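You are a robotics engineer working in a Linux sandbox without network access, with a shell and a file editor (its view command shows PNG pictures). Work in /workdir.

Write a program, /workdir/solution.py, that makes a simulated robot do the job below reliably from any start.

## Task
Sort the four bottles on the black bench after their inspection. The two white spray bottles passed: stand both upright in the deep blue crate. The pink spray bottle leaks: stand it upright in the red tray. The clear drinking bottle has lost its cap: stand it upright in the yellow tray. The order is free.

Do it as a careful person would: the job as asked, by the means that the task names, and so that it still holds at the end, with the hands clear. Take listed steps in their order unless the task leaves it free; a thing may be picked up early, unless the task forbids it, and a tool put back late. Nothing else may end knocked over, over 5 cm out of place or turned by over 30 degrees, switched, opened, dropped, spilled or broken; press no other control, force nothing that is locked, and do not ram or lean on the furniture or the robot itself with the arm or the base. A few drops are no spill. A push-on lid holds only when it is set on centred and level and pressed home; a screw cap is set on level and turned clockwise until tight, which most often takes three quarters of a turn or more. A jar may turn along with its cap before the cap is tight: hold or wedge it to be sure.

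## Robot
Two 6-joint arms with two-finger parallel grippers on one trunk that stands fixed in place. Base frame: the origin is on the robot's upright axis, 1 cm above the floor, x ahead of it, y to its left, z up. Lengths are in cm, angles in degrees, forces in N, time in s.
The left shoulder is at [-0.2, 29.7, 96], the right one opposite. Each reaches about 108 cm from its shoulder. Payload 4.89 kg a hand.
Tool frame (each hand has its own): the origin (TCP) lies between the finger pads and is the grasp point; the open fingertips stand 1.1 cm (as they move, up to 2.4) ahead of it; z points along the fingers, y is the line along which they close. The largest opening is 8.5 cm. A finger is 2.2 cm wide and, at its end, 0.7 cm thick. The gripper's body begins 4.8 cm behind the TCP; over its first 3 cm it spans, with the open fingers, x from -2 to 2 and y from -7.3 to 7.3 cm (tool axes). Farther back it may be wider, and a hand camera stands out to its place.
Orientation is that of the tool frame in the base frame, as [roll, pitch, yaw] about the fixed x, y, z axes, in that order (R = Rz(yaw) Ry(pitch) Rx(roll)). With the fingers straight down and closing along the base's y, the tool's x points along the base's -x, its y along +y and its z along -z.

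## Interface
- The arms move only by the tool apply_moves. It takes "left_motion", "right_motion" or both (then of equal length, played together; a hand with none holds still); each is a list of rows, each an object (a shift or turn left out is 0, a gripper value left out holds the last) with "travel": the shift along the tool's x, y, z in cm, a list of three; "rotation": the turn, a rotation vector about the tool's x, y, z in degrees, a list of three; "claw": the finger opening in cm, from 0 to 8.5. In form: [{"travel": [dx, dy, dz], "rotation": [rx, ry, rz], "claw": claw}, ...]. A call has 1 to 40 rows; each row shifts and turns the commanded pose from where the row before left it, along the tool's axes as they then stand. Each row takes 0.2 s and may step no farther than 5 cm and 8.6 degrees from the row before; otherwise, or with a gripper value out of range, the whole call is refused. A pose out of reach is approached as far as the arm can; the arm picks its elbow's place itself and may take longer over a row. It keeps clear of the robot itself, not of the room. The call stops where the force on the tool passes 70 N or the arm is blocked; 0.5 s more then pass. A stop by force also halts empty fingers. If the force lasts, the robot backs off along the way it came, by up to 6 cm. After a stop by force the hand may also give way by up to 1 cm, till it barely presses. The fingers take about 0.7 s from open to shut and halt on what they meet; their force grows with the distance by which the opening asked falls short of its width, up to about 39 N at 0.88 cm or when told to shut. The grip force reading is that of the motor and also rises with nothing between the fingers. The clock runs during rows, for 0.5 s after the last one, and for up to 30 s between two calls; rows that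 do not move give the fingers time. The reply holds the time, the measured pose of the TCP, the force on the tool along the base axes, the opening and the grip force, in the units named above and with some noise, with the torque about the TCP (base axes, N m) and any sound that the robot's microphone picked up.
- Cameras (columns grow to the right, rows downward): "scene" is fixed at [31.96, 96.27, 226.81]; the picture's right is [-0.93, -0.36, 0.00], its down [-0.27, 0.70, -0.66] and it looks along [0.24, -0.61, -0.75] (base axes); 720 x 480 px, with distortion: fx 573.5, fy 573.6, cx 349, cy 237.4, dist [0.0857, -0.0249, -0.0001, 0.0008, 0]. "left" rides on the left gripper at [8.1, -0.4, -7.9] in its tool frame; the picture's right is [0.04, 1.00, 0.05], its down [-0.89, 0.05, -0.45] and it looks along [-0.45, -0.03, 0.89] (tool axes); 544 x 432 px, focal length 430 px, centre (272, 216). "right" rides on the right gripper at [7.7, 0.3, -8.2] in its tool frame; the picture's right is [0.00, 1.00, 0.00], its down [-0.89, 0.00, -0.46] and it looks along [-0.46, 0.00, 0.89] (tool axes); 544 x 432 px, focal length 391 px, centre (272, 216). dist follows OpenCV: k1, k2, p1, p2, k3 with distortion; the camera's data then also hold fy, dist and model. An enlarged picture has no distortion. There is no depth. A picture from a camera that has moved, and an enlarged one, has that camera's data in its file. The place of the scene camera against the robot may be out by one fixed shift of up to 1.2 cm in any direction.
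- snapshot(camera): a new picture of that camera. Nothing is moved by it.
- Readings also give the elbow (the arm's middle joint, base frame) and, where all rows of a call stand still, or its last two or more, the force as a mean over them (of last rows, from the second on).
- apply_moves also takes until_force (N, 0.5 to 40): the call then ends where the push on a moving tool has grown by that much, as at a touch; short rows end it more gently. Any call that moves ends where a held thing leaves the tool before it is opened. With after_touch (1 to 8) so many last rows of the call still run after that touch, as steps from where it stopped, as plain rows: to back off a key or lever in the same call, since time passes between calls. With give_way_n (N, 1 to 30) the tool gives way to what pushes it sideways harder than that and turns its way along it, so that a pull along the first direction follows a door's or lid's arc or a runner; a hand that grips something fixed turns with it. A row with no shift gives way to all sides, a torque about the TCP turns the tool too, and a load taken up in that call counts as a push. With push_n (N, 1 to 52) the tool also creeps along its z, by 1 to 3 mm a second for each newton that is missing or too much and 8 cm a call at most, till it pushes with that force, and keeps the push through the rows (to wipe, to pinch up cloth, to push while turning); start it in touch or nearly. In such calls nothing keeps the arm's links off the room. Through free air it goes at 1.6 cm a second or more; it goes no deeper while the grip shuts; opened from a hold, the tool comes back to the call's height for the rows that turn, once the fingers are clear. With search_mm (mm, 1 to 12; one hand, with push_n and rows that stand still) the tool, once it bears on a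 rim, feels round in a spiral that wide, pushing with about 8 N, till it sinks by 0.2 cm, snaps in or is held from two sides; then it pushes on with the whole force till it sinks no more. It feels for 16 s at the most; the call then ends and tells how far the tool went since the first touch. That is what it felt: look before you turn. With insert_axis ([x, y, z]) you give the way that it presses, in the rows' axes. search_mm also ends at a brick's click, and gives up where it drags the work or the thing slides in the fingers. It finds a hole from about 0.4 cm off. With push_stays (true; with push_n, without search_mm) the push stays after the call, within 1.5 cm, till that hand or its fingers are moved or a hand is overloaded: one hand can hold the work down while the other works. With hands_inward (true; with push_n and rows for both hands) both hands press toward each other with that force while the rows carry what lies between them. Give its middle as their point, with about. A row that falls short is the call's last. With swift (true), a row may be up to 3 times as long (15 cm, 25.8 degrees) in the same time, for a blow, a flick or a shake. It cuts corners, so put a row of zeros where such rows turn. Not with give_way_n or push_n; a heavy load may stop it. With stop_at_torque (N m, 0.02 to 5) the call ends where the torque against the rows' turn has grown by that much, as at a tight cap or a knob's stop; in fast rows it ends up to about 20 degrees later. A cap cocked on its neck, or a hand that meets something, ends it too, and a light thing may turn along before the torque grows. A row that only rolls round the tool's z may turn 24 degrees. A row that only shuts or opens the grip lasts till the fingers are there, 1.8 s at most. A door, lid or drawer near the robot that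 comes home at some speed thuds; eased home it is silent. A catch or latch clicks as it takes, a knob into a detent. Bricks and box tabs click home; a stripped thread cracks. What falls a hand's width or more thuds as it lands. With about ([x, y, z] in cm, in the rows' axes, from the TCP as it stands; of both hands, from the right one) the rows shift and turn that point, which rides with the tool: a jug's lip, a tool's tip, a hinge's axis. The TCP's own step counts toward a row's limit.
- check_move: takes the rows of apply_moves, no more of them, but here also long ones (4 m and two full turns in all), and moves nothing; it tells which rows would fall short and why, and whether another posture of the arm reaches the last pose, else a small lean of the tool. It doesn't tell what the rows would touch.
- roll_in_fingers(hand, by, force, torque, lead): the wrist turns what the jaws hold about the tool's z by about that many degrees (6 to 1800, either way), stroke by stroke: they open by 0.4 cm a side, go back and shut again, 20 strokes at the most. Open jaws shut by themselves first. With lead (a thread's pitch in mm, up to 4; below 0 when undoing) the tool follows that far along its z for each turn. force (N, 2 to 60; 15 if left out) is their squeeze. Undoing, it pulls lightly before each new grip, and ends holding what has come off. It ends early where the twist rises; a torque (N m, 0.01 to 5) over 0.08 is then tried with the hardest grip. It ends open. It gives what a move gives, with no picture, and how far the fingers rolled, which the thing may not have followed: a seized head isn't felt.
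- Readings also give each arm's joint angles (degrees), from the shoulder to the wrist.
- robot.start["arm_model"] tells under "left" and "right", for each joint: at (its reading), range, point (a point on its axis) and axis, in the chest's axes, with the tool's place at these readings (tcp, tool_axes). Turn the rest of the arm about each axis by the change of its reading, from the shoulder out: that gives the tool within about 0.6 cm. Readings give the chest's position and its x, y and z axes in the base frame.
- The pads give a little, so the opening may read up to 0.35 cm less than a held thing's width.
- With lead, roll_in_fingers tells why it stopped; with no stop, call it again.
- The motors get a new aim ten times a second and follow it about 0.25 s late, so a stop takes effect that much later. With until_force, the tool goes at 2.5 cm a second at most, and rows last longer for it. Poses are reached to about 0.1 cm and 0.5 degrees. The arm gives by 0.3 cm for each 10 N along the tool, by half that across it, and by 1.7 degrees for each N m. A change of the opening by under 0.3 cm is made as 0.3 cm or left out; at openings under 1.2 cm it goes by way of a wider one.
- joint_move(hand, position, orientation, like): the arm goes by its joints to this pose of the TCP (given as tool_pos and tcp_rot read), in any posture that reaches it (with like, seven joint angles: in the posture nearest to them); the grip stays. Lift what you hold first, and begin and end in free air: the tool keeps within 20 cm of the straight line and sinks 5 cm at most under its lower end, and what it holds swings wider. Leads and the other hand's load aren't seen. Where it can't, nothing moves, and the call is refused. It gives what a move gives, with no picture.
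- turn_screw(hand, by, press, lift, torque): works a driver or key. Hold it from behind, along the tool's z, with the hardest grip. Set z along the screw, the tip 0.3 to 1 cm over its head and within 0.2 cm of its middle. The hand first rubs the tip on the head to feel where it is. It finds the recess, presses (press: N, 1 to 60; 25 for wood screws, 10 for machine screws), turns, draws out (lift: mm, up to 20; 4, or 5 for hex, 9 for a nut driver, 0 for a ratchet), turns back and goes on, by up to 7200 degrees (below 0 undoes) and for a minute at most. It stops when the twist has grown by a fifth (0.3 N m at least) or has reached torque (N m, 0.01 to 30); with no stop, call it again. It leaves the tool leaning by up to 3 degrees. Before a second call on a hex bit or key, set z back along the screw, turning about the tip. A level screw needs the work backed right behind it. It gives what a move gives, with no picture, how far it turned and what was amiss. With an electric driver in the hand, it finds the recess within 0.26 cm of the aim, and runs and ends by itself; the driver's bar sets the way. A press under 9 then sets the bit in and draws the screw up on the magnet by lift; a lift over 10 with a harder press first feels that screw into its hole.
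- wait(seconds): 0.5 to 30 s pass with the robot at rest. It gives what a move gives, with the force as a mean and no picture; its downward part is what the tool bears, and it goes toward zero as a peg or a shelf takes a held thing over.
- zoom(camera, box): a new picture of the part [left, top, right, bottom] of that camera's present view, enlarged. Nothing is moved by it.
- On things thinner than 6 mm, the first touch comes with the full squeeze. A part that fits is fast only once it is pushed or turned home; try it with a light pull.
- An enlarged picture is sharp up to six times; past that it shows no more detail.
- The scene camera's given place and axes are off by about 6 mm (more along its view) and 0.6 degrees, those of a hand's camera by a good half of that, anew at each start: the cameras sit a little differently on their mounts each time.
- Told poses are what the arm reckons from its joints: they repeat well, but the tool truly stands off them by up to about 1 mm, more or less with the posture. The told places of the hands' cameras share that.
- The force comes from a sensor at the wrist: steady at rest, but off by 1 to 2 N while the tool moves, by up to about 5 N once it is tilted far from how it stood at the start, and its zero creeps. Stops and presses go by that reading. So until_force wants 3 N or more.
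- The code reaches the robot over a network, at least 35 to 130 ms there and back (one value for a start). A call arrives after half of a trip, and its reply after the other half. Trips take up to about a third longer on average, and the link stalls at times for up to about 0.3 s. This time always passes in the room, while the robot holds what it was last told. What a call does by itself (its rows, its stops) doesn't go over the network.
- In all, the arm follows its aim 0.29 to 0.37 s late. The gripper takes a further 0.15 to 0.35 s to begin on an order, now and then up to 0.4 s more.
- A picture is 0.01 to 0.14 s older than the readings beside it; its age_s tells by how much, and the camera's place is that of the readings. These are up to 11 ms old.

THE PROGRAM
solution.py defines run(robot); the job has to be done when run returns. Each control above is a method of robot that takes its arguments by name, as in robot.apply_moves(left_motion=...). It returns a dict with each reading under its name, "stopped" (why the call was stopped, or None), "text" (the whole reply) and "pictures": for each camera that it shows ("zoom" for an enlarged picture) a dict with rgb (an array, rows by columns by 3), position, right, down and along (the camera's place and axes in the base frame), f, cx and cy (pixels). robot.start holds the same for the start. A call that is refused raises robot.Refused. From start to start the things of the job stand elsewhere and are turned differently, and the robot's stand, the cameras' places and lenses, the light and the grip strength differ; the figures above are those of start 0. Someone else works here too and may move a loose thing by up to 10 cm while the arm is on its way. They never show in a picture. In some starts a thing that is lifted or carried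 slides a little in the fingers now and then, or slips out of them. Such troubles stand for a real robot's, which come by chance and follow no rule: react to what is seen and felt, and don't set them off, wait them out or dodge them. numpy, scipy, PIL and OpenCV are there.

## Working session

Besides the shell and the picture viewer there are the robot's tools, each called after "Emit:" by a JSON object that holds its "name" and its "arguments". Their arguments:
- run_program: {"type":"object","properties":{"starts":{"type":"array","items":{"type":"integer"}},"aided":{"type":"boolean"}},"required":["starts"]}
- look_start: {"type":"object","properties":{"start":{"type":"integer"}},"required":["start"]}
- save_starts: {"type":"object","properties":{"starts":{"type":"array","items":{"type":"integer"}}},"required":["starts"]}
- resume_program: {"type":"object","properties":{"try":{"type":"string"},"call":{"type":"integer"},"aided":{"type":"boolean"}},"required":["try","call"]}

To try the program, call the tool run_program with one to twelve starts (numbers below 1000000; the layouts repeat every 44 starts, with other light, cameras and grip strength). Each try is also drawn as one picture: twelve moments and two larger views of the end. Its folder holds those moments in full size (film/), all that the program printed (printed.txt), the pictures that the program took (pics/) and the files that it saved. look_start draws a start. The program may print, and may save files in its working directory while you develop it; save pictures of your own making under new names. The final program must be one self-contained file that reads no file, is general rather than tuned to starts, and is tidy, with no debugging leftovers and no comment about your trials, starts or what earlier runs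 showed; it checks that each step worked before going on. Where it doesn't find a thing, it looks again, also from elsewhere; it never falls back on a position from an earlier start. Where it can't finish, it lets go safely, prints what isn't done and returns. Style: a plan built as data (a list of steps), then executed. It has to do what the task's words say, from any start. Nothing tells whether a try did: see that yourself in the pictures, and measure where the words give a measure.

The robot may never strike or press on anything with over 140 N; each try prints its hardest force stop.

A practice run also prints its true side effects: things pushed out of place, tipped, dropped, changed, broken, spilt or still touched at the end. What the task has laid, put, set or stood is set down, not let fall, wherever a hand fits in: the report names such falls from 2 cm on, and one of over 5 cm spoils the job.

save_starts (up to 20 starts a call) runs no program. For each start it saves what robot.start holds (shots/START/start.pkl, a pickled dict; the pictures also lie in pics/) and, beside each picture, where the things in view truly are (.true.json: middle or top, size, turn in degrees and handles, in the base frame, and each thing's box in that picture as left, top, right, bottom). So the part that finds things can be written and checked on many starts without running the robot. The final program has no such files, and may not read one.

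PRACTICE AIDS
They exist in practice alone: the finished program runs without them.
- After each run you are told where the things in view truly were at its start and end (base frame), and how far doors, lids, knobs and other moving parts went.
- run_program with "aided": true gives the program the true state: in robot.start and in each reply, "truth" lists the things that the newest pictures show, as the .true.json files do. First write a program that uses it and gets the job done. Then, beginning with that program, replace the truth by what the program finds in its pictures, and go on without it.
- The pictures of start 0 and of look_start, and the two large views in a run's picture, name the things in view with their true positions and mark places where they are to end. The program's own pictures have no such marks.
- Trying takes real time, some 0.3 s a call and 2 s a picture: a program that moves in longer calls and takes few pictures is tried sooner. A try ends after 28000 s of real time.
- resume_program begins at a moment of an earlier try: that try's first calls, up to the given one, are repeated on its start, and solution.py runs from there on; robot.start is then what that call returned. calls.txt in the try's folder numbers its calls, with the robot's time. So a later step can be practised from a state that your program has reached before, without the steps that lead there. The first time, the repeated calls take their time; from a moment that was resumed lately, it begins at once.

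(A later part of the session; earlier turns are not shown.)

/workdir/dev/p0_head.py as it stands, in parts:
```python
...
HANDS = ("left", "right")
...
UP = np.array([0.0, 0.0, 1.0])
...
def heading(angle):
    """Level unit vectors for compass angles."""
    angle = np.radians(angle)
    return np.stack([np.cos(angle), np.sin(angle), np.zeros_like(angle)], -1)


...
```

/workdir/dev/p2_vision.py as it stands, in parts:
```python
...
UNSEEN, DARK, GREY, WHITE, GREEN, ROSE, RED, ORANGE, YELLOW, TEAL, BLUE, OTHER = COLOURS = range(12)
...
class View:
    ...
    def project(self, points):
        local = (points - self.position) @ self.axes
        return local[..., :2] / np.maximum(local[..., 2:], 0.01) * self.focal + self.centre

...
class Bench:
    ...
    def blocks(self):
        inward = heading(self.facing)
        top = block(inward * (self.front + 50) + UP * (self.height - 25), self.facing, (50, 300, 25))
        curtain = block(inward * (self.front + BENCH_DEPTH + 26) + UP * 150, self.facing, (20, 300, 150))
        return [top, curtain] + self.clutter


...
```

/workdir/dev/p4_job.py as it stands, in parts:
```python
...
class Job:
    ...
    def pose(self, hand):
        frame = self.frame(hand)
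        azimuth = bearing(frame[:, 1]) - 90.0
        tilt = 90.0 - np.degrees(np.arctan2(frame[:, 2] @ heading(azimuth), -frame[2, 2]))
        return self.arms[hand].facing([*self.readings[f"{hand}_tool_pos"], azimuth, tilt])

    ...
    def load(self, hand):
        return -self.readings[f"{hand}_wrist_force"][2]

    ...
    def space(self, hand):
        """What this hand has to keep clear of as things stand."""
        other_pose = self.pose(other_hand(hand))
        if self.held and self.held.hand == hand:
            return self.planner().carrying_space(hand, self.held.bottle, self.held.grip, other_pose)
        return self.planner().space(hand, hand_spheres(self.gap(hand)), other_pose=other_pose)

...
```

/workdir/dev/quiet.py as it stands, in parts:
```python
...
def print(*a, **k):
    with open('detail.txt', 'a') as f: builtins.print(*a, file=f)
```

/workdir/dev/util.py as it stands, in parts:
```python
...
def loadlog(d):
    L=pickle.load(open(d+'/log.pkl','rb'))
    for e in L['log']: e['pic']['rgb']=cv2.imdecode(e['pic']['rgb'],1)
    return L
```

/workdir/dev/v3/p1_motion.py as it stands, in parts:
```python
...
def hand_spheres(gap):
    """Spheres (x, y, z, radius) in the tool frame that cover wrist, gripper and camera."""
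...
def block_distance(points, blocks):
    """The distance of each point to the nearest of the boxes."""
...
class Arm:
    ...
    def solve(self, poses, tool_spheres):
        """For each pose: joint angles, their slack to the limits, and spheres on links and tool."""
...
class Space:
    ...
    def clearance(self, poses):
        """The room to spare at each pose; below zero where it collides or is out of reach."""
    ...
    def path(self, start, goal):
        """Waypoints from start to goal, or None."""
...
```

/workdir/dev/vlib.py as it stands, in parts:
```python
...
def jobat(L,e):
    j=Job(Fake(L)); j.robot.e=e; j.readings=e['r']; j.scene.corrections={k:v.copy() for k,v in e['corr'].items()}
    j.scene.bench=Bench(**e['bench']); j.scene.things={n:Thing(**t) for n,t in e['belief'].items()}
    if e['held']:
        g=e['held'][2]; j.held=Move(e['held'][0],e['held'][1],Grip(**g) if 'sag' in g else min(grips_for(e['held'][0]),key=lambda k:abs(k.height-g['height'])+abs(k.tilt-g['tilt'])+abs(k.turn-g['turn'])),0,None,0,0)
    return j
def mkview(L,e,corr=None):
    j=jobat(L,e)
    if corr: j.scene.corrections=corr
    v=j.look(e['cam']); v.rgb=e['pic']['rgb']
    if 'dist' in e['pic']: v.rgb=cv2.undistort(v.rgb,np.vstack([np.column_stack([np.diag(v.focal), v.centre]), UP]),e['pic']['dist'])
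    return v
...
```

View /workdir/runs/029_start101/film.png

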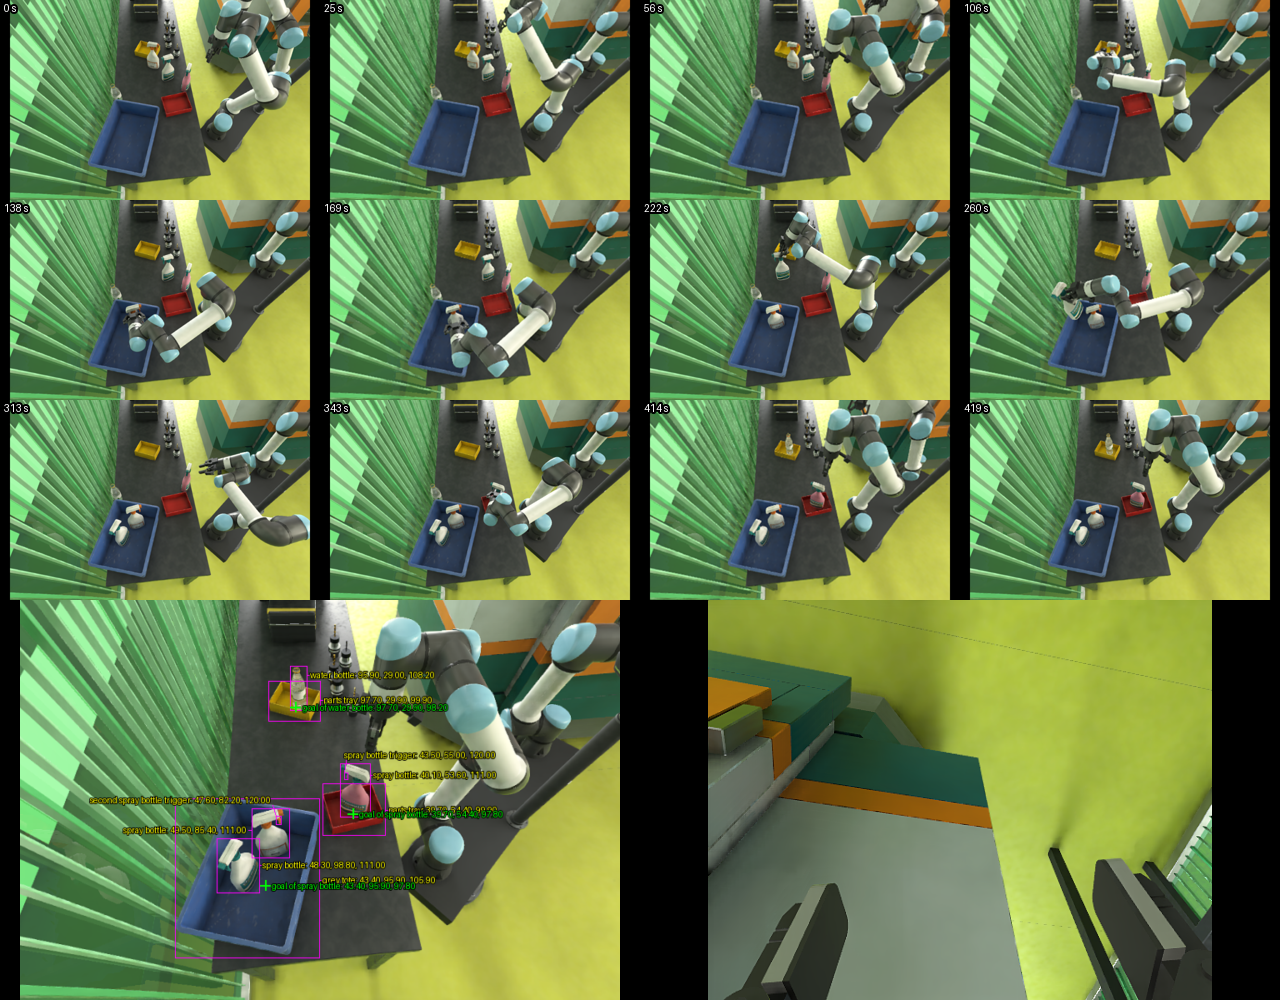

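```bash
cd /workdir; cat runs/029_start101/printed.txt; ls runs/029_start101/pics | tr '\n' ' ' | cut -c1-2500; grep -n "class Bench" -A95 dev/p2_vision.py
```

```text
Setback in step 'approach': stopped in row 2 (left hand): the arm was blocked (upper arm on something outside); the commanded pose is now the measured one
Setback in step 'approach': stopped in row 2 (left hand): the arm was blocked; the commanded pose is now the measured one
Setback in step 'approach': stopped in row 6 (left hand): the arm was blocked (upper arm on something outside); the commanded pose is now the measured one
Setback in step 'approach': stopped in row 2 (left hand): the arm was blocked (upper arm on something outside); the commanded pose is now the measured one
Setback in step 'approach': the yellow tray did not stay in place
All four bottles stand where they belong.
000_left.json 000_left.png 000_right.json 000_right.png 000_scene.json 000_scene.png 004_left.json 004_left.png 006_left.json 006_left.png 009_left.json 009_left.png 011_left.json 011_left.png 014_left.json 014_left.png 016_left.json 016_left.png 018_left.json 018_left.png 021_left.json 021_left.png 024_left.json 024_left.png 026_left.json 026_left.png 027_scene.json 027_scene.png 031_right.json 031_right.png 033_right.json 033_right.png 036_right.json 036_right.png 038_right.json 038_right.png 041_right.json 041_right.png 043_right.json 043_right.png 046_right.json 046_right.png 048_right.json 048_right.png 051_right.json 051_right.png 053_right.json 053_right.png 054_scene.json 054_scene.png 060_left.json 060_left.png 061_scene.json 061_scene.png 063_left.json 063_left.png 070_scene.json 070_scene.png 075_left.json 075_left.png 076_scene.json 076_scene.png 086_left.json 086_left.png 087_scene.json 087_scene.png 098_left.json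 098_left.png 099_scene.json 099_scene.png 101_left.json 101_left.png 107_scene.json 107_scene.png 109_left.json 109_left.png 110_scene.json 110_scene.png 115_left.json 115_left.png 116_scene.json 116_scene.png 119_left.json 119_left.png 120_scene.json 120_scene.png 122_left.json 122_left.png 129_scene.json 129_scene.png 131_left.json 131_left.png 132_scene.json 132_scene.png 137_left.json 137_left.png 138_scene.json 138_scene.png 140_left.json 140_left.png 141_scene.json 141_scene.png 143_left.json 143_left.png 147_left.json 147_left.png 149_left.json 149_left.png 151_left.json 151_left.png 152_scene.json 152_scene.png 155_left.json 155_left.png 156_scene.json 156_scene.png 158_left.json 158_left.png 164_scene.json 164_scene.png 168_left.json 168_left.png 169_scene.json 169_scene.png 172_left.json 172_left.png 173_scene.json 173_scene.png 178_left.json 178_left.png 179_scene.json 179_scene.png 182_left.json 182_left.png 183_scene.json 183_scene.png 185_left.json 185_left.png 190_scene.json 190_scene.png 196_left.json 196_left.png 197_scene.json 197_scene.png 200_left.json 200_left.png 202_left.json 202_left.png 205_right.json 205_right.png 209_scene.json 209_scene.png 
391:class Bench:
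392-    """The bench top: its height, the direction from its front to its back, and its front edge."""
393-    height: float
394-    facing: float
395-    front: float
396-    bare: np.ndarray      # places with bare top all round
397-    clutter: list
398-
399-    def holds(self, points, margin=0.0):
400-        return np.abs(points @ heading(self.facing) - self.front - BENCH_DEPTH / 2) < BENCH_DEPTH / 2 - margin
401-
402-    def blocks(self):
403-        inward = heading(self.facing)
404-        top = block(inward * (self.front + 50) + UP * (self.height - 25), self.facing, (50, 300, 25))
405-        curtain = block(inward * (self.front + BENCH_DEPTH + 26) + UP * 150, self.facing, (20, 300, 150))
406-        return [top, curtain] + self.clutter
407-
408-
409-def disc(radius):
410-    return cv2.getStructuringElement(cv2.MORPH_ELLIPSE, (2 * radius + 1, 2 * radius + 1))
411-
412-
413-ROUGH_FIT = (3.0, 2.0, 1.2, 0.8, 0.5, 0.4)
414-FINE_FIT = (1.5, 1.2, 0.8, 0.8, 0.5, 0.3)
415-REFUTED, CONVINCING, BEYOND_DOUBT = 0.3, 0.5, 0.75      # degrees of likeness
416-
417-
418-class Scene:
419-    """What is known about the bench and the things on it, kept up to date from pictures."""
420-
421-    def __init__(self, chest):
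422-        self.corrections = {camera: np.zeros(6) for camera in (*HANDS, "scene")}
423-        unexplored = block(chest + (85, 0, 15), 0, (50, 200, 15))
424-        self.bench = Bench(chest[2] + 2.0, 0.0, 30.0, np.zeros((0, 3)), [unexplored])
425-        self.things = {}
426-        self.strayed = {}     # things that are no longer where they were, as last known
427-        self.false_alarms = Counter()     # how often each thing was missed and then found in its place
428-
429-    def is_sorted(self, name):
430-        bottle = self.things.get(name)
431-        return bool(bottle) and not bottle.fallen and container_at(self.things, bottle.foot, 2.5) == GOALS[name]
432-
433-    def missing(self):
434-        return [name for name in SIZES if name not in self.things]
435-
436-    def lose(self, name):
437-        self.strayed[name] = self.things.pop(name)
438-
439-    def seated(self, thing):
440-        """The thing at the height at which it rests, if it stands on the bench or in a container."""
441-        if thing.fallen:
442-            return thing
443-        inside = thing.name in GOALS and container_at(self.things, thing.foot)
444-        height = self.bench.height + (CONTAINER_FLOOR if inside else 0.0)
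445-        return replace(thing, foot=np.array([*thing.foot[:2], height]), axes=upright(thing.yaw))
446-
447-    def ballot_at(self, thing, views, half):
448-        return Ballot(views, np.array([*thing.foot[:2], self.bench.height]), (half, half))
449-
450-    def best_fit(self, postures, ballot, count, height_spread=0.2):
451-        """The likeness and the thing, for the place and posture on the ballot's ground that fit best."""
452-        others = {name: thing for name, thing in self.things.items() if name != postures[0].name}
453-        allowed = self.bench.holds(ballot.ground)
454-        for thing in others.values():
455-            if not (postures[0].fallen and thing.name in CONTAINERS):
456-                allowed &= block_distance(ballot.ground + 3 * UP, thing_blocks(thing)) > 1.5
457-        fits = [adjust([self.seated(guess)], ballot.views, others, ROUGH_FIT, height_spread)[0]
458-                for guess in ballot.candidates(postures, allowed, count)]
459-        scores = [likeness(fit, ballot.views, others) * (fit.fallen == postures[0].fallen and has_room(fit, others))
460-                  for fit in fits]
461-        return max(scores), fits[np.argmax(scores)]
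462-
463-    def locate(self, name, ballot, height_spread=0.2):
464-        """Searches the ballot's ground for a thing and notes it if it is there."""
465-        score, fit = self.best_fit(standing_postures(name), ballot, 2 if name in CONTAINERS else 5, height_spread)
466-        if name in GOALS and score < BEYOND_DOUBT:
467-            fallen_score, fallen = self.best_fit(fallen_postures(name), ballot, 8, height_spread)
468-            if fallen_score > score + 0.03:
469-                score, fit = fallen_score, fallen
470-        if score > CONVINCING:
471-            self.things[name] = fit
472-            self.strayed.pop(name, None)
473-
474-    def locate_near(self, name, views):
475-        last = self.strayed[name]
476-        self.locate(name, self.ballot_at(last, views, 28))
477-        if name in self.things and norm(self.things[name].foot - last.foot) < 1.0:
478-            self.false_alarms[name] += 1
479-
480-    def survey(self, views):
481-        """Finds bench, things and clutter anew from views all over, and corrects the cameras by them."""
482-        def fresh_ballot():
483-            return Ballot(views, np.array([65.0, 15.0, self.bench.height]), (60, 115))
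484-
485-        self.things, self.strayed = {}, {}
486-        self.bench.facing, self.bench.front = bench_edges(fresh_ballot())
```

```bash
cd /workdir; cat dev/vlib.py; cat > /tmp/a.py <<'E'
exec(open('/workdir/dev/vlib.py').read())
L=loadlog('runs/029_start101')
e=L['log'][29]
print(e['cam'],e['tag'])
j=jobat(L,e)
b=j.scene.bench
print(b.height,b.facing,b.front,len(b.clutter))
a=j.arms['left']
print(a.base,a.shoulder_offset,a.offset)
print('base to edge', b.front - a.base@heading(b.facing))
p=j.pose('left')
jt,sl,arm,tool=a.solve(p[None],hand_spheres(5))
print(jt)
print(arm[0,:6].round(1))
print((block_distance(arm[0,:6,:3],b.blocks()[:1])-arm[0,:6,3]))
print(j.space('left').clearance(p))
m=L['start']['arm_model']['left']
print(np.array(m['point']).round(1), np.array(m['axis']).round(2), m['at'], m['range'])
E
python3 /tmp/a.py; grep -n "def bench_edges" -A40 dev/p2_vision.py
```

```text
import sys,time; sys.path.insert(0,'/workdir/dev')
from util import *
_src=''.join(open('/workdir/dev/%s.py'%_f).read() for _f in ('p0_head','p1_motion','p2_vision','p3_plan','p4_job','truth'))
_src=_src.replace("    return 0.5 + 0.5 * np.mean(body)","    likeness.last=[(round(float(np.mean(k)),2),len(k)) for k in (body,trim,edges)]\n    return 0.5 + 0.5 * np.mean(body)")
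exec(_src)
np.set_printoptions(precision=2,suppress=True,linewidth=200)
SHORT={PINK:'pink',WHITE_ORANGE:'w-or',WHITE_TEAL:'w-tl',CLEAR:'clear',CRATE:'crate',RED_TRAY:'red',YELLOW_TRAY:'yel'}
class Fake:
    Refused=KeyboardInterrupt
    def __init__(s,L): s.start=L['start']
    def snapshot(s,camera): return {'pictures':{camera:s.e['pic']}}
def jobat(L,e):
    j=Job(Fake(L)); j.robot.e=e; j.readings=e['r']; j.scene.corrections={k:v.copy() for k,v in e['corr'].items()}
    j.scene.bench=Bench(**e['bench']); j.scene.things={n:Thing(**t) for n,t in e['belief'].items()}
    if e['held']:
        g=e['held'][2]; j.held=Move(e['held'][0],e['held'][1],Grip(**g) if 'sag' in g else min(grips_for(e['held'][0]),key=lambda k:abs(k.height-g['height'])+abs(k.tilt-g['tilt'])+abs(k.turn-g['turn'])),0,None,0,0)
    return j
def mkview(L,e,corr=None):
    j=jobat(L,e)
    if corr: j.scene.corrections=corr
    v=j.look(e['cam']); v.rgb=e['pic']['rgb']
    if 'dist' in e['pic']: v.rgb=cv2.undistort(v.rgb,np.vstack([np.column_stack([np.diag(v.focal), v.centre]), UP]),e['pic']['dist'])
    return v
PAL=np.array([(60,0,60),(30,30,30),(128,128,128),(255,255,255),(0,140,0),(255,150,200),(255,0,0),(255,128,0),(255,255,0),(0,200,200),(0,0,255),(150,100,50)],np.uint8)[:,::-1]
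def draw(v,things,reach=1.0,s=1,lab=False,only=None,text=''):
    im=cv2.resize(np.ascontiguousarray(PAL[v.labels] if lab else v.rgb[:,:,::-1]),None,fx=s,fy=s,interpolation=cv2.INTER_NEAREST if lab else cv2.INTER_CUBIC)
    for n,t in things.items():
        if not in_sight(t,v) or only not in(None,n): continue
        P,N,d,w=find_edges(t,v,blocks_without(things,n),reach)[:4]
        for p,q,ww in zip(v.project(P),v.project(P+N*d[:,None]),w):
            cv2.circle(im,tuple(((p+.5)*s).astype(int).tolist()),1,(255,0,255) if ww>0.3 else (0,0,255),-1)
            if ww>0.3: cv2.line(im,tuple(((p+.5)*s).astype(int).tolist()),tuple(((q+.5)*s).astype(int).tolist()),(255,255,0),1)
    cv2.putText(im,text,(5,18),0,.55,(255,255,0),2)
    return im
scene confirm
97.3394585306875 47.0 53.5 13
[ 6.   41.99 96.02] 13.801398479864275 13.399415999999997
base to edge 18.69846790863604
[[ -85.68   16.87   68.35   48.39   38.66 -133.8 ]]
[[  6.   42.   96.    7.5]
 [ 22.8  40.7  96.    7.5]
 [ 19.8  40.9  96.    7. ]
 [ 19.9  43.4 104.2   6.5]
 [ 20.1  45.9 112.3   5.5]
 [ 20.3  48.3 120.4   5.5]]
[11.2   0.7   3.07  4.12 10.69 17.98]
3.4958648681640625
[[ 6.  42.   0. ]
 [ 9.6 28.7  0. ]
 [ 9.6 28.7  0. ]
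 [-6.2 37.9 40.5]
 [18.9 44.8 69.9]
 [22.2 32.6 69.9]
 [31.9 35.2 59.9]] [[ 0.    0.   -1.  ]
 [-0.26  0.96  0.  ]
 [ 0.    0.    0.  ]
 [-0.26  0.96  0.  ]
 [ 0.26 -0.96  0.  ]
 [ 0.96  0.26 -0.  ]
 [ 0.    0.    1.  ]] [-15.34, -17.53, 0.0, 59.01, 41.29, 89.84, -15.46] [[-170.0, 170.0], [-95.0, 112.0], [0.0, 0.0], [2.0, 164.0], [-66.0, 273.0], [-170.0, 170.0], [-175.0, 175.0]]
363:def bench_edges(ballot):
364-    """The direction from the bench's front to its back, and the place of its front edge along it."""
365-    shown = ballot.colours(0)
366-    evidence = np.sign(np.isin(shown, (DARK, RED, YELLOW, BLUE)).sum(0) - 3.0 * (shown == GREEN).sum(0))
367-    broad = cv2.morphologyEx((evidence > 0).astype(np.uint8), cv2.MORPH_OPEN, np.ones((9, 9)))
368-    near = cv2.dilate(broad, np.ones((13, 13))) > 0
369-    bins = np.arange(10.0, 150.0, 0.5)
370-    options = []
371-    for facing in np.arange(-70.0, 71.0):
372-        sums = np.histogram(ballot.ground[near] @ heading(facing), bins, weights=evidence[near])[0]
373-        sums = np.convolve(sums, np.ones(int(2 * BENCH_DEPTH)), "valid")
374-        options.append((sums.max(), facing, bins[np.argmax(sums)]))
375-    return max(options)[1:]
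376-
377-
378-def foreign_map(view, things):
379-    """For each pixel: 1 on what is neither bench nor room nor one of the things, -1 on bench and room."""
380-    brightness = np.log(cv2.GaussianBlur(view.paleness, (0, 0), 1.0) + 0.08)
381-    rough = (cv2.morphologyEx(brightness, cv2.MORPH_GRADIENT, np.ones((5, 5))) > 0.27).astype(np.uint8)
382-    rough = cv2.morphologyEx(rough, cv2.MORPH_CLOSE, cv2.getStructuringElement(cv2.MORPH_ELLIPSE, (35, 35)))
383-    result = np.where((rough > 0) & (view.labels != GREEN), 1.0, -1.0) * (view.labels != UNSEEN)
384-    for thing in things:
385-        for part in MODELS[thing.name]:
386-            view.hide((thing.to_base(part.corners)[:, None] + 0.6 * BALL[::5]).reshape(-1, 3), result)
387-    return result
388-
389-
390-@dataclass
391-class Bench:
392-    """The bench top: its height, the direction from its front to its back, and its front edge."""
393-    height: float
394-    facing: float
395-    front: float
396-    bare: np.ndarray      # places with bare top all round
397-    clutter: list
398-
399-    def holds(self, points, margin=0.0):
400-        return np.abs(points @ heading(self.facing) - self.front - BENCH_DEPTH / 2) < BENCH_DEPTH / 2 - margin
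401-
402-    def blocks(self):
403-        inward = heading(self.facing)
```

```bash
cd /workdir; sed -n 60,100p runs/029_start101/calls.txt | cut -c1-220; python3 -c "
from PIL import Image
a=Image.open('runs/029_start101/pics/087_scene.png').crop((400,200,640,440)).resize((640,640),Image.LANCZOS)
b=Image.open('runs/029_start101/pics/099_scene.png').crop((400,200,640,440)).resize((640,640),Image.LANCZOS)
c=Image.new('RGB',(1280,640));c.paste(a,(0,0));c.paste(b,(640,0));c.save('/tmp/v.png')"
```

```text
60 138.3 s snapshot
61 138.4 s snapshot
62 140.3 s apply_moves
63 141.7 s apply_moves
64 143.3 s wait
65 148.0 s apply_moves
66 152.9 s apply_moves
67 154.7 s wait
68 159.4 s apply_moves
69 159.5 s snapshot
70 159.6 s snapshot
71 160.8 s apply_moves
72 168.6 s apply_moves
73 178.2 s apply_moves
74 190.4 s apply_moves
75 191.4 s apply_moves
76 207.9 s apply_moves
77 207.9 s snapshot
78 208.0 s snapshot
79 210.2 s apply_moves
80 210.2 s snapshot
81 213.6 s apply_moves
82 215.5 s apply_moves
83 218.2 s apply_moves
84 221.5 s apply_moves
85 221.5 s snapshot
86 224.9 s apply_moves
87 225.0 s snapshot
88 225.1 s snapshot
89 226.9 s apply_moves
90 228.3 s apply_moves
91 229.9 s wait
92 234.8 s apply_moves
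93 234.8 s snapshot
94 234.9 s snapshot
95 236.7 s apply_moves
96 241.1 s apply_moves
97 241.1 s snapshot
98 241.2 s snapshot
99 243.4 s apply_moves
100 243.4 s snapshot
```

View /tmp/v.png

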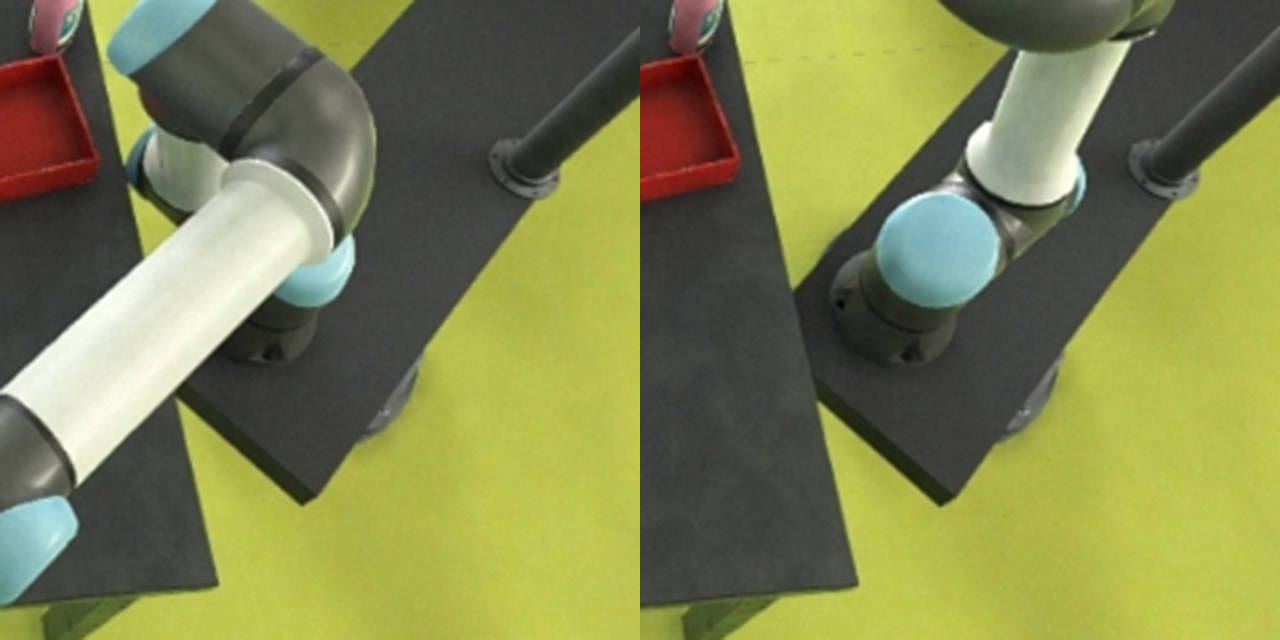

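```bash
cd /workdir; cat > dev/t_edge.py <<'E'
exec(open('/workdir/dev/vlib.py').read())
import multiprocessing as mp
def one(d):
    try: L=loadlog(d)
    except Exception: return None
    es=[e for e in L['log'] if e['tag'] not in('view_from','view_scene')]
    if not es: return None
    j=jobat(L,es[0]); b=j.scene.bench; a=j.arms['left']
    n=heading(b.facing); t=heading(b.facing+90)
    s0=a.base@t
    out=[]
    for e in L['log'][:22]:
        v=mkview(L,e,j.scene.corrections)
        offs=[]
        for s in np.arange(s0-40,s0-10,2.0):
            us=np.arange(-5,5,0.1)
            P=s*t+(b.front+us)[:,None]*n+UP*b.height
            px=v.project(P).round().astype(int)
            h,w=v.labels.shape
            if (px<0).any() or (px[:,0]>=w).any() or (px[:,1]>=h).any(): continue
            lab=v.labels[px[:,1],px[:,0]]
            if (lab[:10]==GREEN).all() and (lab[-10:]==DARK).all():
                offs.append(us[np.max(np.where(lab==GREEN))])
        if len(offs)>2: out.append((e['cam'][0],round(float(np.median(offs)),1),round(float(np.array(e['pic']['position'])@n-b.front))))
    # closest shoulder
    m=9
    for e in es:
        jj=jobat(L,e)
        for hnd in HANDS:
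            arm=jj.arms[hnd].solve(jj.pose(hnd)[None],hand_spheres(5))[2]
            m=min(m,(block_distance(arm[0,:3,:3],b.blocks()[:1])-arm[0,:3,3]).min())
    return '%s facing %.0f base-edge %.1f/%.1f closest %.1f %s'%(d[5:],b.facing,b.front-a.base@n,b.front-j.arms['right'].base@n,m,' '.join('%s%+.1f(%d)'%o for o in out[:9]))
with mp.Pool(4) as p:
    for r in p.imap(one,sys.argv[1:]):
        if r: print(r)
E
python3 dev/t_edge.py runs/029_* runs/025_* runs/024_* 2>&1 | tail -50; nproc
```

```text
029_start101 facing 47 base-edge 18.7/80.1 closest 0.7 r-3.7(-38)
029_start106 facing -3 base-edge 35.2/30.8 closest 9.0 l-0.8(-13) l-0.6(-13) l-0.2(2) l-0.8(-18) r-0.3(-11) r-0.3(-2) r-0.5(-13) r-0.6(-20)
029_start107 facing 0 base-edge 32.5/32.5 closest 9.0 l-0.5(-10) l-0.3(-10) l-0.1(3) l-0.5(-16) r-0.4(-12) r-0.3(-1) r-0.4(-12) r-0.5(-20)
029_start108 facing 1 base-edge 35.3/36.7 closest 9.0 l-0.5(13) l-1.2(-13) l-1.1(-13) l-0.6(-1) l-1.3(-19) s-0.4(40) r-0.9(-15) r-0.6(-4) r-0.9(-15)
029_start109 facing 1 base-edge 34.8/36.2 closest 9.0 l-1.0(-18) r-0.5(-15) r-0.6(-23)
029_start110 facing 5 base-edge 32.9/40.2 closest 9.0 l-1.0(16) l-1.4(-9) l-1.5(-11) l-0.9(0) l-1.6(-18) s-0.8(46) r-1.2(-6) s-0.8(46)
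029_start111 facing 3 base-edge 33.8/38.2 closest 9.0 l+0.2(14) l-0.2(-11) l-0.2(-12) l+0.1(0) l-0.3(-19) s+0.3(2) r-0.3(-15) r-0.3(-24)
029_start112 facing 5 base-edge 29.4/36.7 closest 9.0 l-0.5(19) l-0.9(-8) l-0.6(3) l-1.2(-15) s-0.6(6) r-1.0(-14) r-1.1(-12) r-1.5(-22) s-0.6(6)
029_start113 facing -4 base-edge 34.9/29.1 closest 9.0 l+0.3(11) l-0.4(-12) l-0.2(-12) l+0.3(4) l-0.6(-17) s+0.4(9) r-0.0(-9) r+0.2(0) r+0.1(-11)
029_start114 facing -3 base-edge 36.2/31.8 closest 9.0 l-0.3(11) l-0.8(-13) l-0.4(2) l-1.1(-18) s+0.4(49) r-0.7(-12) r-0.4(-2) r-0.6(-13) r-0.8(-20)
029_start115 facing -2 base-edge 37.9/35.0 closest 9.0 l+0.4(10) l-0.4(-15) l-0.4(-15) l+0.2(-1) l-0.8(-20) s+0.5(23) r+0.2(-4) r+0.1(-16) s+0.5(23)
029_start116 facing 1 base-edge 30.8/32.2 closest 9.0 l-0.5(17) l-0.8(-8) l-1.0(-14) s-0.6(41) r-0.9(-11) r-0.9(-19) s-0.7(41)
025_start105 facing -5 base-edge 39.2/31.9 closest 9.0 l-0.5(6) l-1.1(-17) l-1.3(-16) l-0.7(0) l-1.4(-21) s-0.6(19) r-0.6(-12) r-0.6(-3) s-0.7(19)
025_start65 facing 2 base-edge 34.0/37.0 closest 9.0 l+0.2(1) l-0.6(-18) r-0.3(-15) r-0.6(-23)
025_start68 facing 5 base-edge 28.4/35.7 closest 8.8 l+0.5(20) l+0.2(-7) l-0.1(-13) r+0.2(-14) r+0.1(-12) r-0.0(-21) s+0.1(-37)
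025_start89 facing -1 base-edge 33.7/32.3 closest 9.0 l-1.6(-11) l-1.9(-16) s-1.1(50) r-1.4(-1) r-1.8(-12) r-1.9(-20) s-1.2(50)
025_start91 facing -7 base-edge 39.2/28.9 closest 9.0 l-0.1(6) l-0.9(-18) l-0.8(-16) l-0.2(0) l-0.7(-21) s+0.2(45) r-0.2(-9) r-0.2(-1) r-0.4(-13)
025_start97 facing 1 base-edge 32.2/33.7 closest 9.0 l-1.0(16) l-1.2(-10) l-1.6(-16) s-0.8(1) r-1.2(-13) r-1.2(-12) r-1.4(-21) s-0.6(1)
025_start98 facing -4 base-edge 35.4/29.6 closest 9.0 l-0.0(10) l-0.6(-13) l-0.1(3) l-0.9(-18) s-0.3(-15) r-0.4(-9) r-0.2(0) r-0.4(-12) r-0.5(-19)
025_start99 facing -4 base-edge 36.9/31.1 closest 9.0 l-0.0(9) l-0.3(-15) l-0.5(-14) l+0.1(1) l-0.7(-19) r-0.1(-11) r-0.1(-1) r-0.3(-13) r-0.4(-20)
024_start105 facing -5 base-edge 39.7/32.4 closest 9.0 l-1.0(6) l-1.7(-17) l-1.8(-17) l-1.2(-1) l-1.6(-22) s-1.1(18) r-1.1(-13) r-1.1(-4) s-1.2(18)
024_start89 facing -1 base-edge 33.7/32.3 closest 9.0 l-1.6(-11) l-2.0(-16) s-1.1(50) r-1.4(-1) r-1.8(-12) r-1.9(-20) s-1.2(50)
024_start97 facing 1 base-edge 32.2/33.7 closest 9.0 l-1.0(15) l-1.2(-10) l-1.6(-16) s-0.7(1) r-1.2(-13) r-1.1(-12) r-1.5(-21) s-0.6(1)
2
```

```bash
cd /workdir; cat > /tmp/b.py <<'E'
exec(open('/workdir/dev/vlib.py').read())
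import glob,pickle,os
for d in sorted(glob.glob('runs/*')):
    if not os.path.exists(d+'/log.pkl'): continue
    try: L=pickle.load(open(d+'/log.pkl','rb'))
    except Exception: continue
    es=[e for e in L['log'] if 'bench' in e and e.get('tag') not in('view_from','view_scene')]
    if not es: continue
    b=es[0]['bench']
    if abs(b['facing'])<9: continue
    try:
        j=jobat(L,es[0]); b=j.scene.bench; a=j.arms['left']; n=heading(b.facing)
        m=99; q=0
        for e in es:
            e['held']=None
            jj=jobat(L,e)
            jt,_,arm,_=jj.arms['left'].solve(jj.pose('left')[None],hand_spheres(5))
            m=min(m,(block_distance(arm[0,:3,:3],b.blocks()[:1])-arm[0,:3,3]).min()); q=min(q,jt[0,0])
        print(d, int(d.split('start')[1])%44,'facing',b.facing,'base-edge %.1f'%(b.front-a.base@n),'closest %.1f q0 %.0f'%(m,q))
    except Exception as x: print(d,'err',x)
E
python3 /tmp/b.py; grep -n "BENCH_DEPTH" dev/p*.py; cat dev/t_plan.py
```

```text
runs/010_start7 7 facing 46.0 base-edge 18.6 closest 3.0 q0 -75
runs/011_start13 13 facing 48.0 base-edge 17.3 closest 1.6 q0 -77
runs/019_start51 7 facing 46.0 base-edge 18.1 closest 1.4 q0 -79
runs/019_start57 13 facing 48.0 base-edge 17.3 closest 0.9 q0 -80
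runs/022_start95 7 facing 46.0 base-edge 19.1 closest 3.0 q0 -77
runs/028_start7 7 facing 46.0 base-edge 18.6 closest 2.5 q0 -77
runs/029_start101 13 facing 47.0 base-edge 18.7 closest 0.7 q0 -86
dev/p2_vision.py:359:BENCH_DEPTH = 62.5
dev/p2_vision.py:373:        sums = np.convolve(sums, np.ones(int(2 * BENCH_DEPTH)), "valid")
dev/p2_vision.py:400:        return np.abs(points @ heading(self.facing) - self.front - BENCH_DEPTH / 2) < BENCH_DEPTH / 2 - margin
dev/p2_vision.py:405:        curtain = block(inward * (self.front + BENCH_DEPTH + 26) + UP * 150, self.facing, (20, 300, 150))
exec(open('/workdir/dev/vlib.py').read())
tot=[]
def show(j,names):
    t0=time.process_time(); P=j.planner(); M=P.sorting(names); out=[]; r=0
    for k,m in enumerate(M):
        c=container_at(P.things,m.spot); g=m.grip
        po=1 if m.bottle==CLEAR or g.height>22 else np.interp(g.tilt,(16,23,30,38,46),(.02,.03,.08,.3,.65))
        pf={CRATE:.7,None:.4}.get(c,.55)-.2*(po==1); r+=6.5*po*pf
        out.append('%s/%s/%s%d%s:%.1f'%(SHORT[m.bottle],m.hand[0],'H' if g.height>22 else '',g.tilt,'' if c else '>',m.cost))
    tot.append((r,len(M),time.process_time()-t0)); print('%.0fs'%(time.process_time()-t0),len(bottles_of(M)),'%.1f%%'%r,' '.join(out),flush=True)
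for d in sys.argv[1:]:
    L=pickle.load(open(d+'/log.pkl','rb')); e=[e for e in L['log'] if len(e['belief'])==7][0]
    print(d[14:],end=' '); show(jobat(L,e),list(GOALS))
    if d.endswith('011_start25'): show(jobat(L,L['log'][-1]),[WHITE_TEAL])
print(np.mean(tot,0))
```

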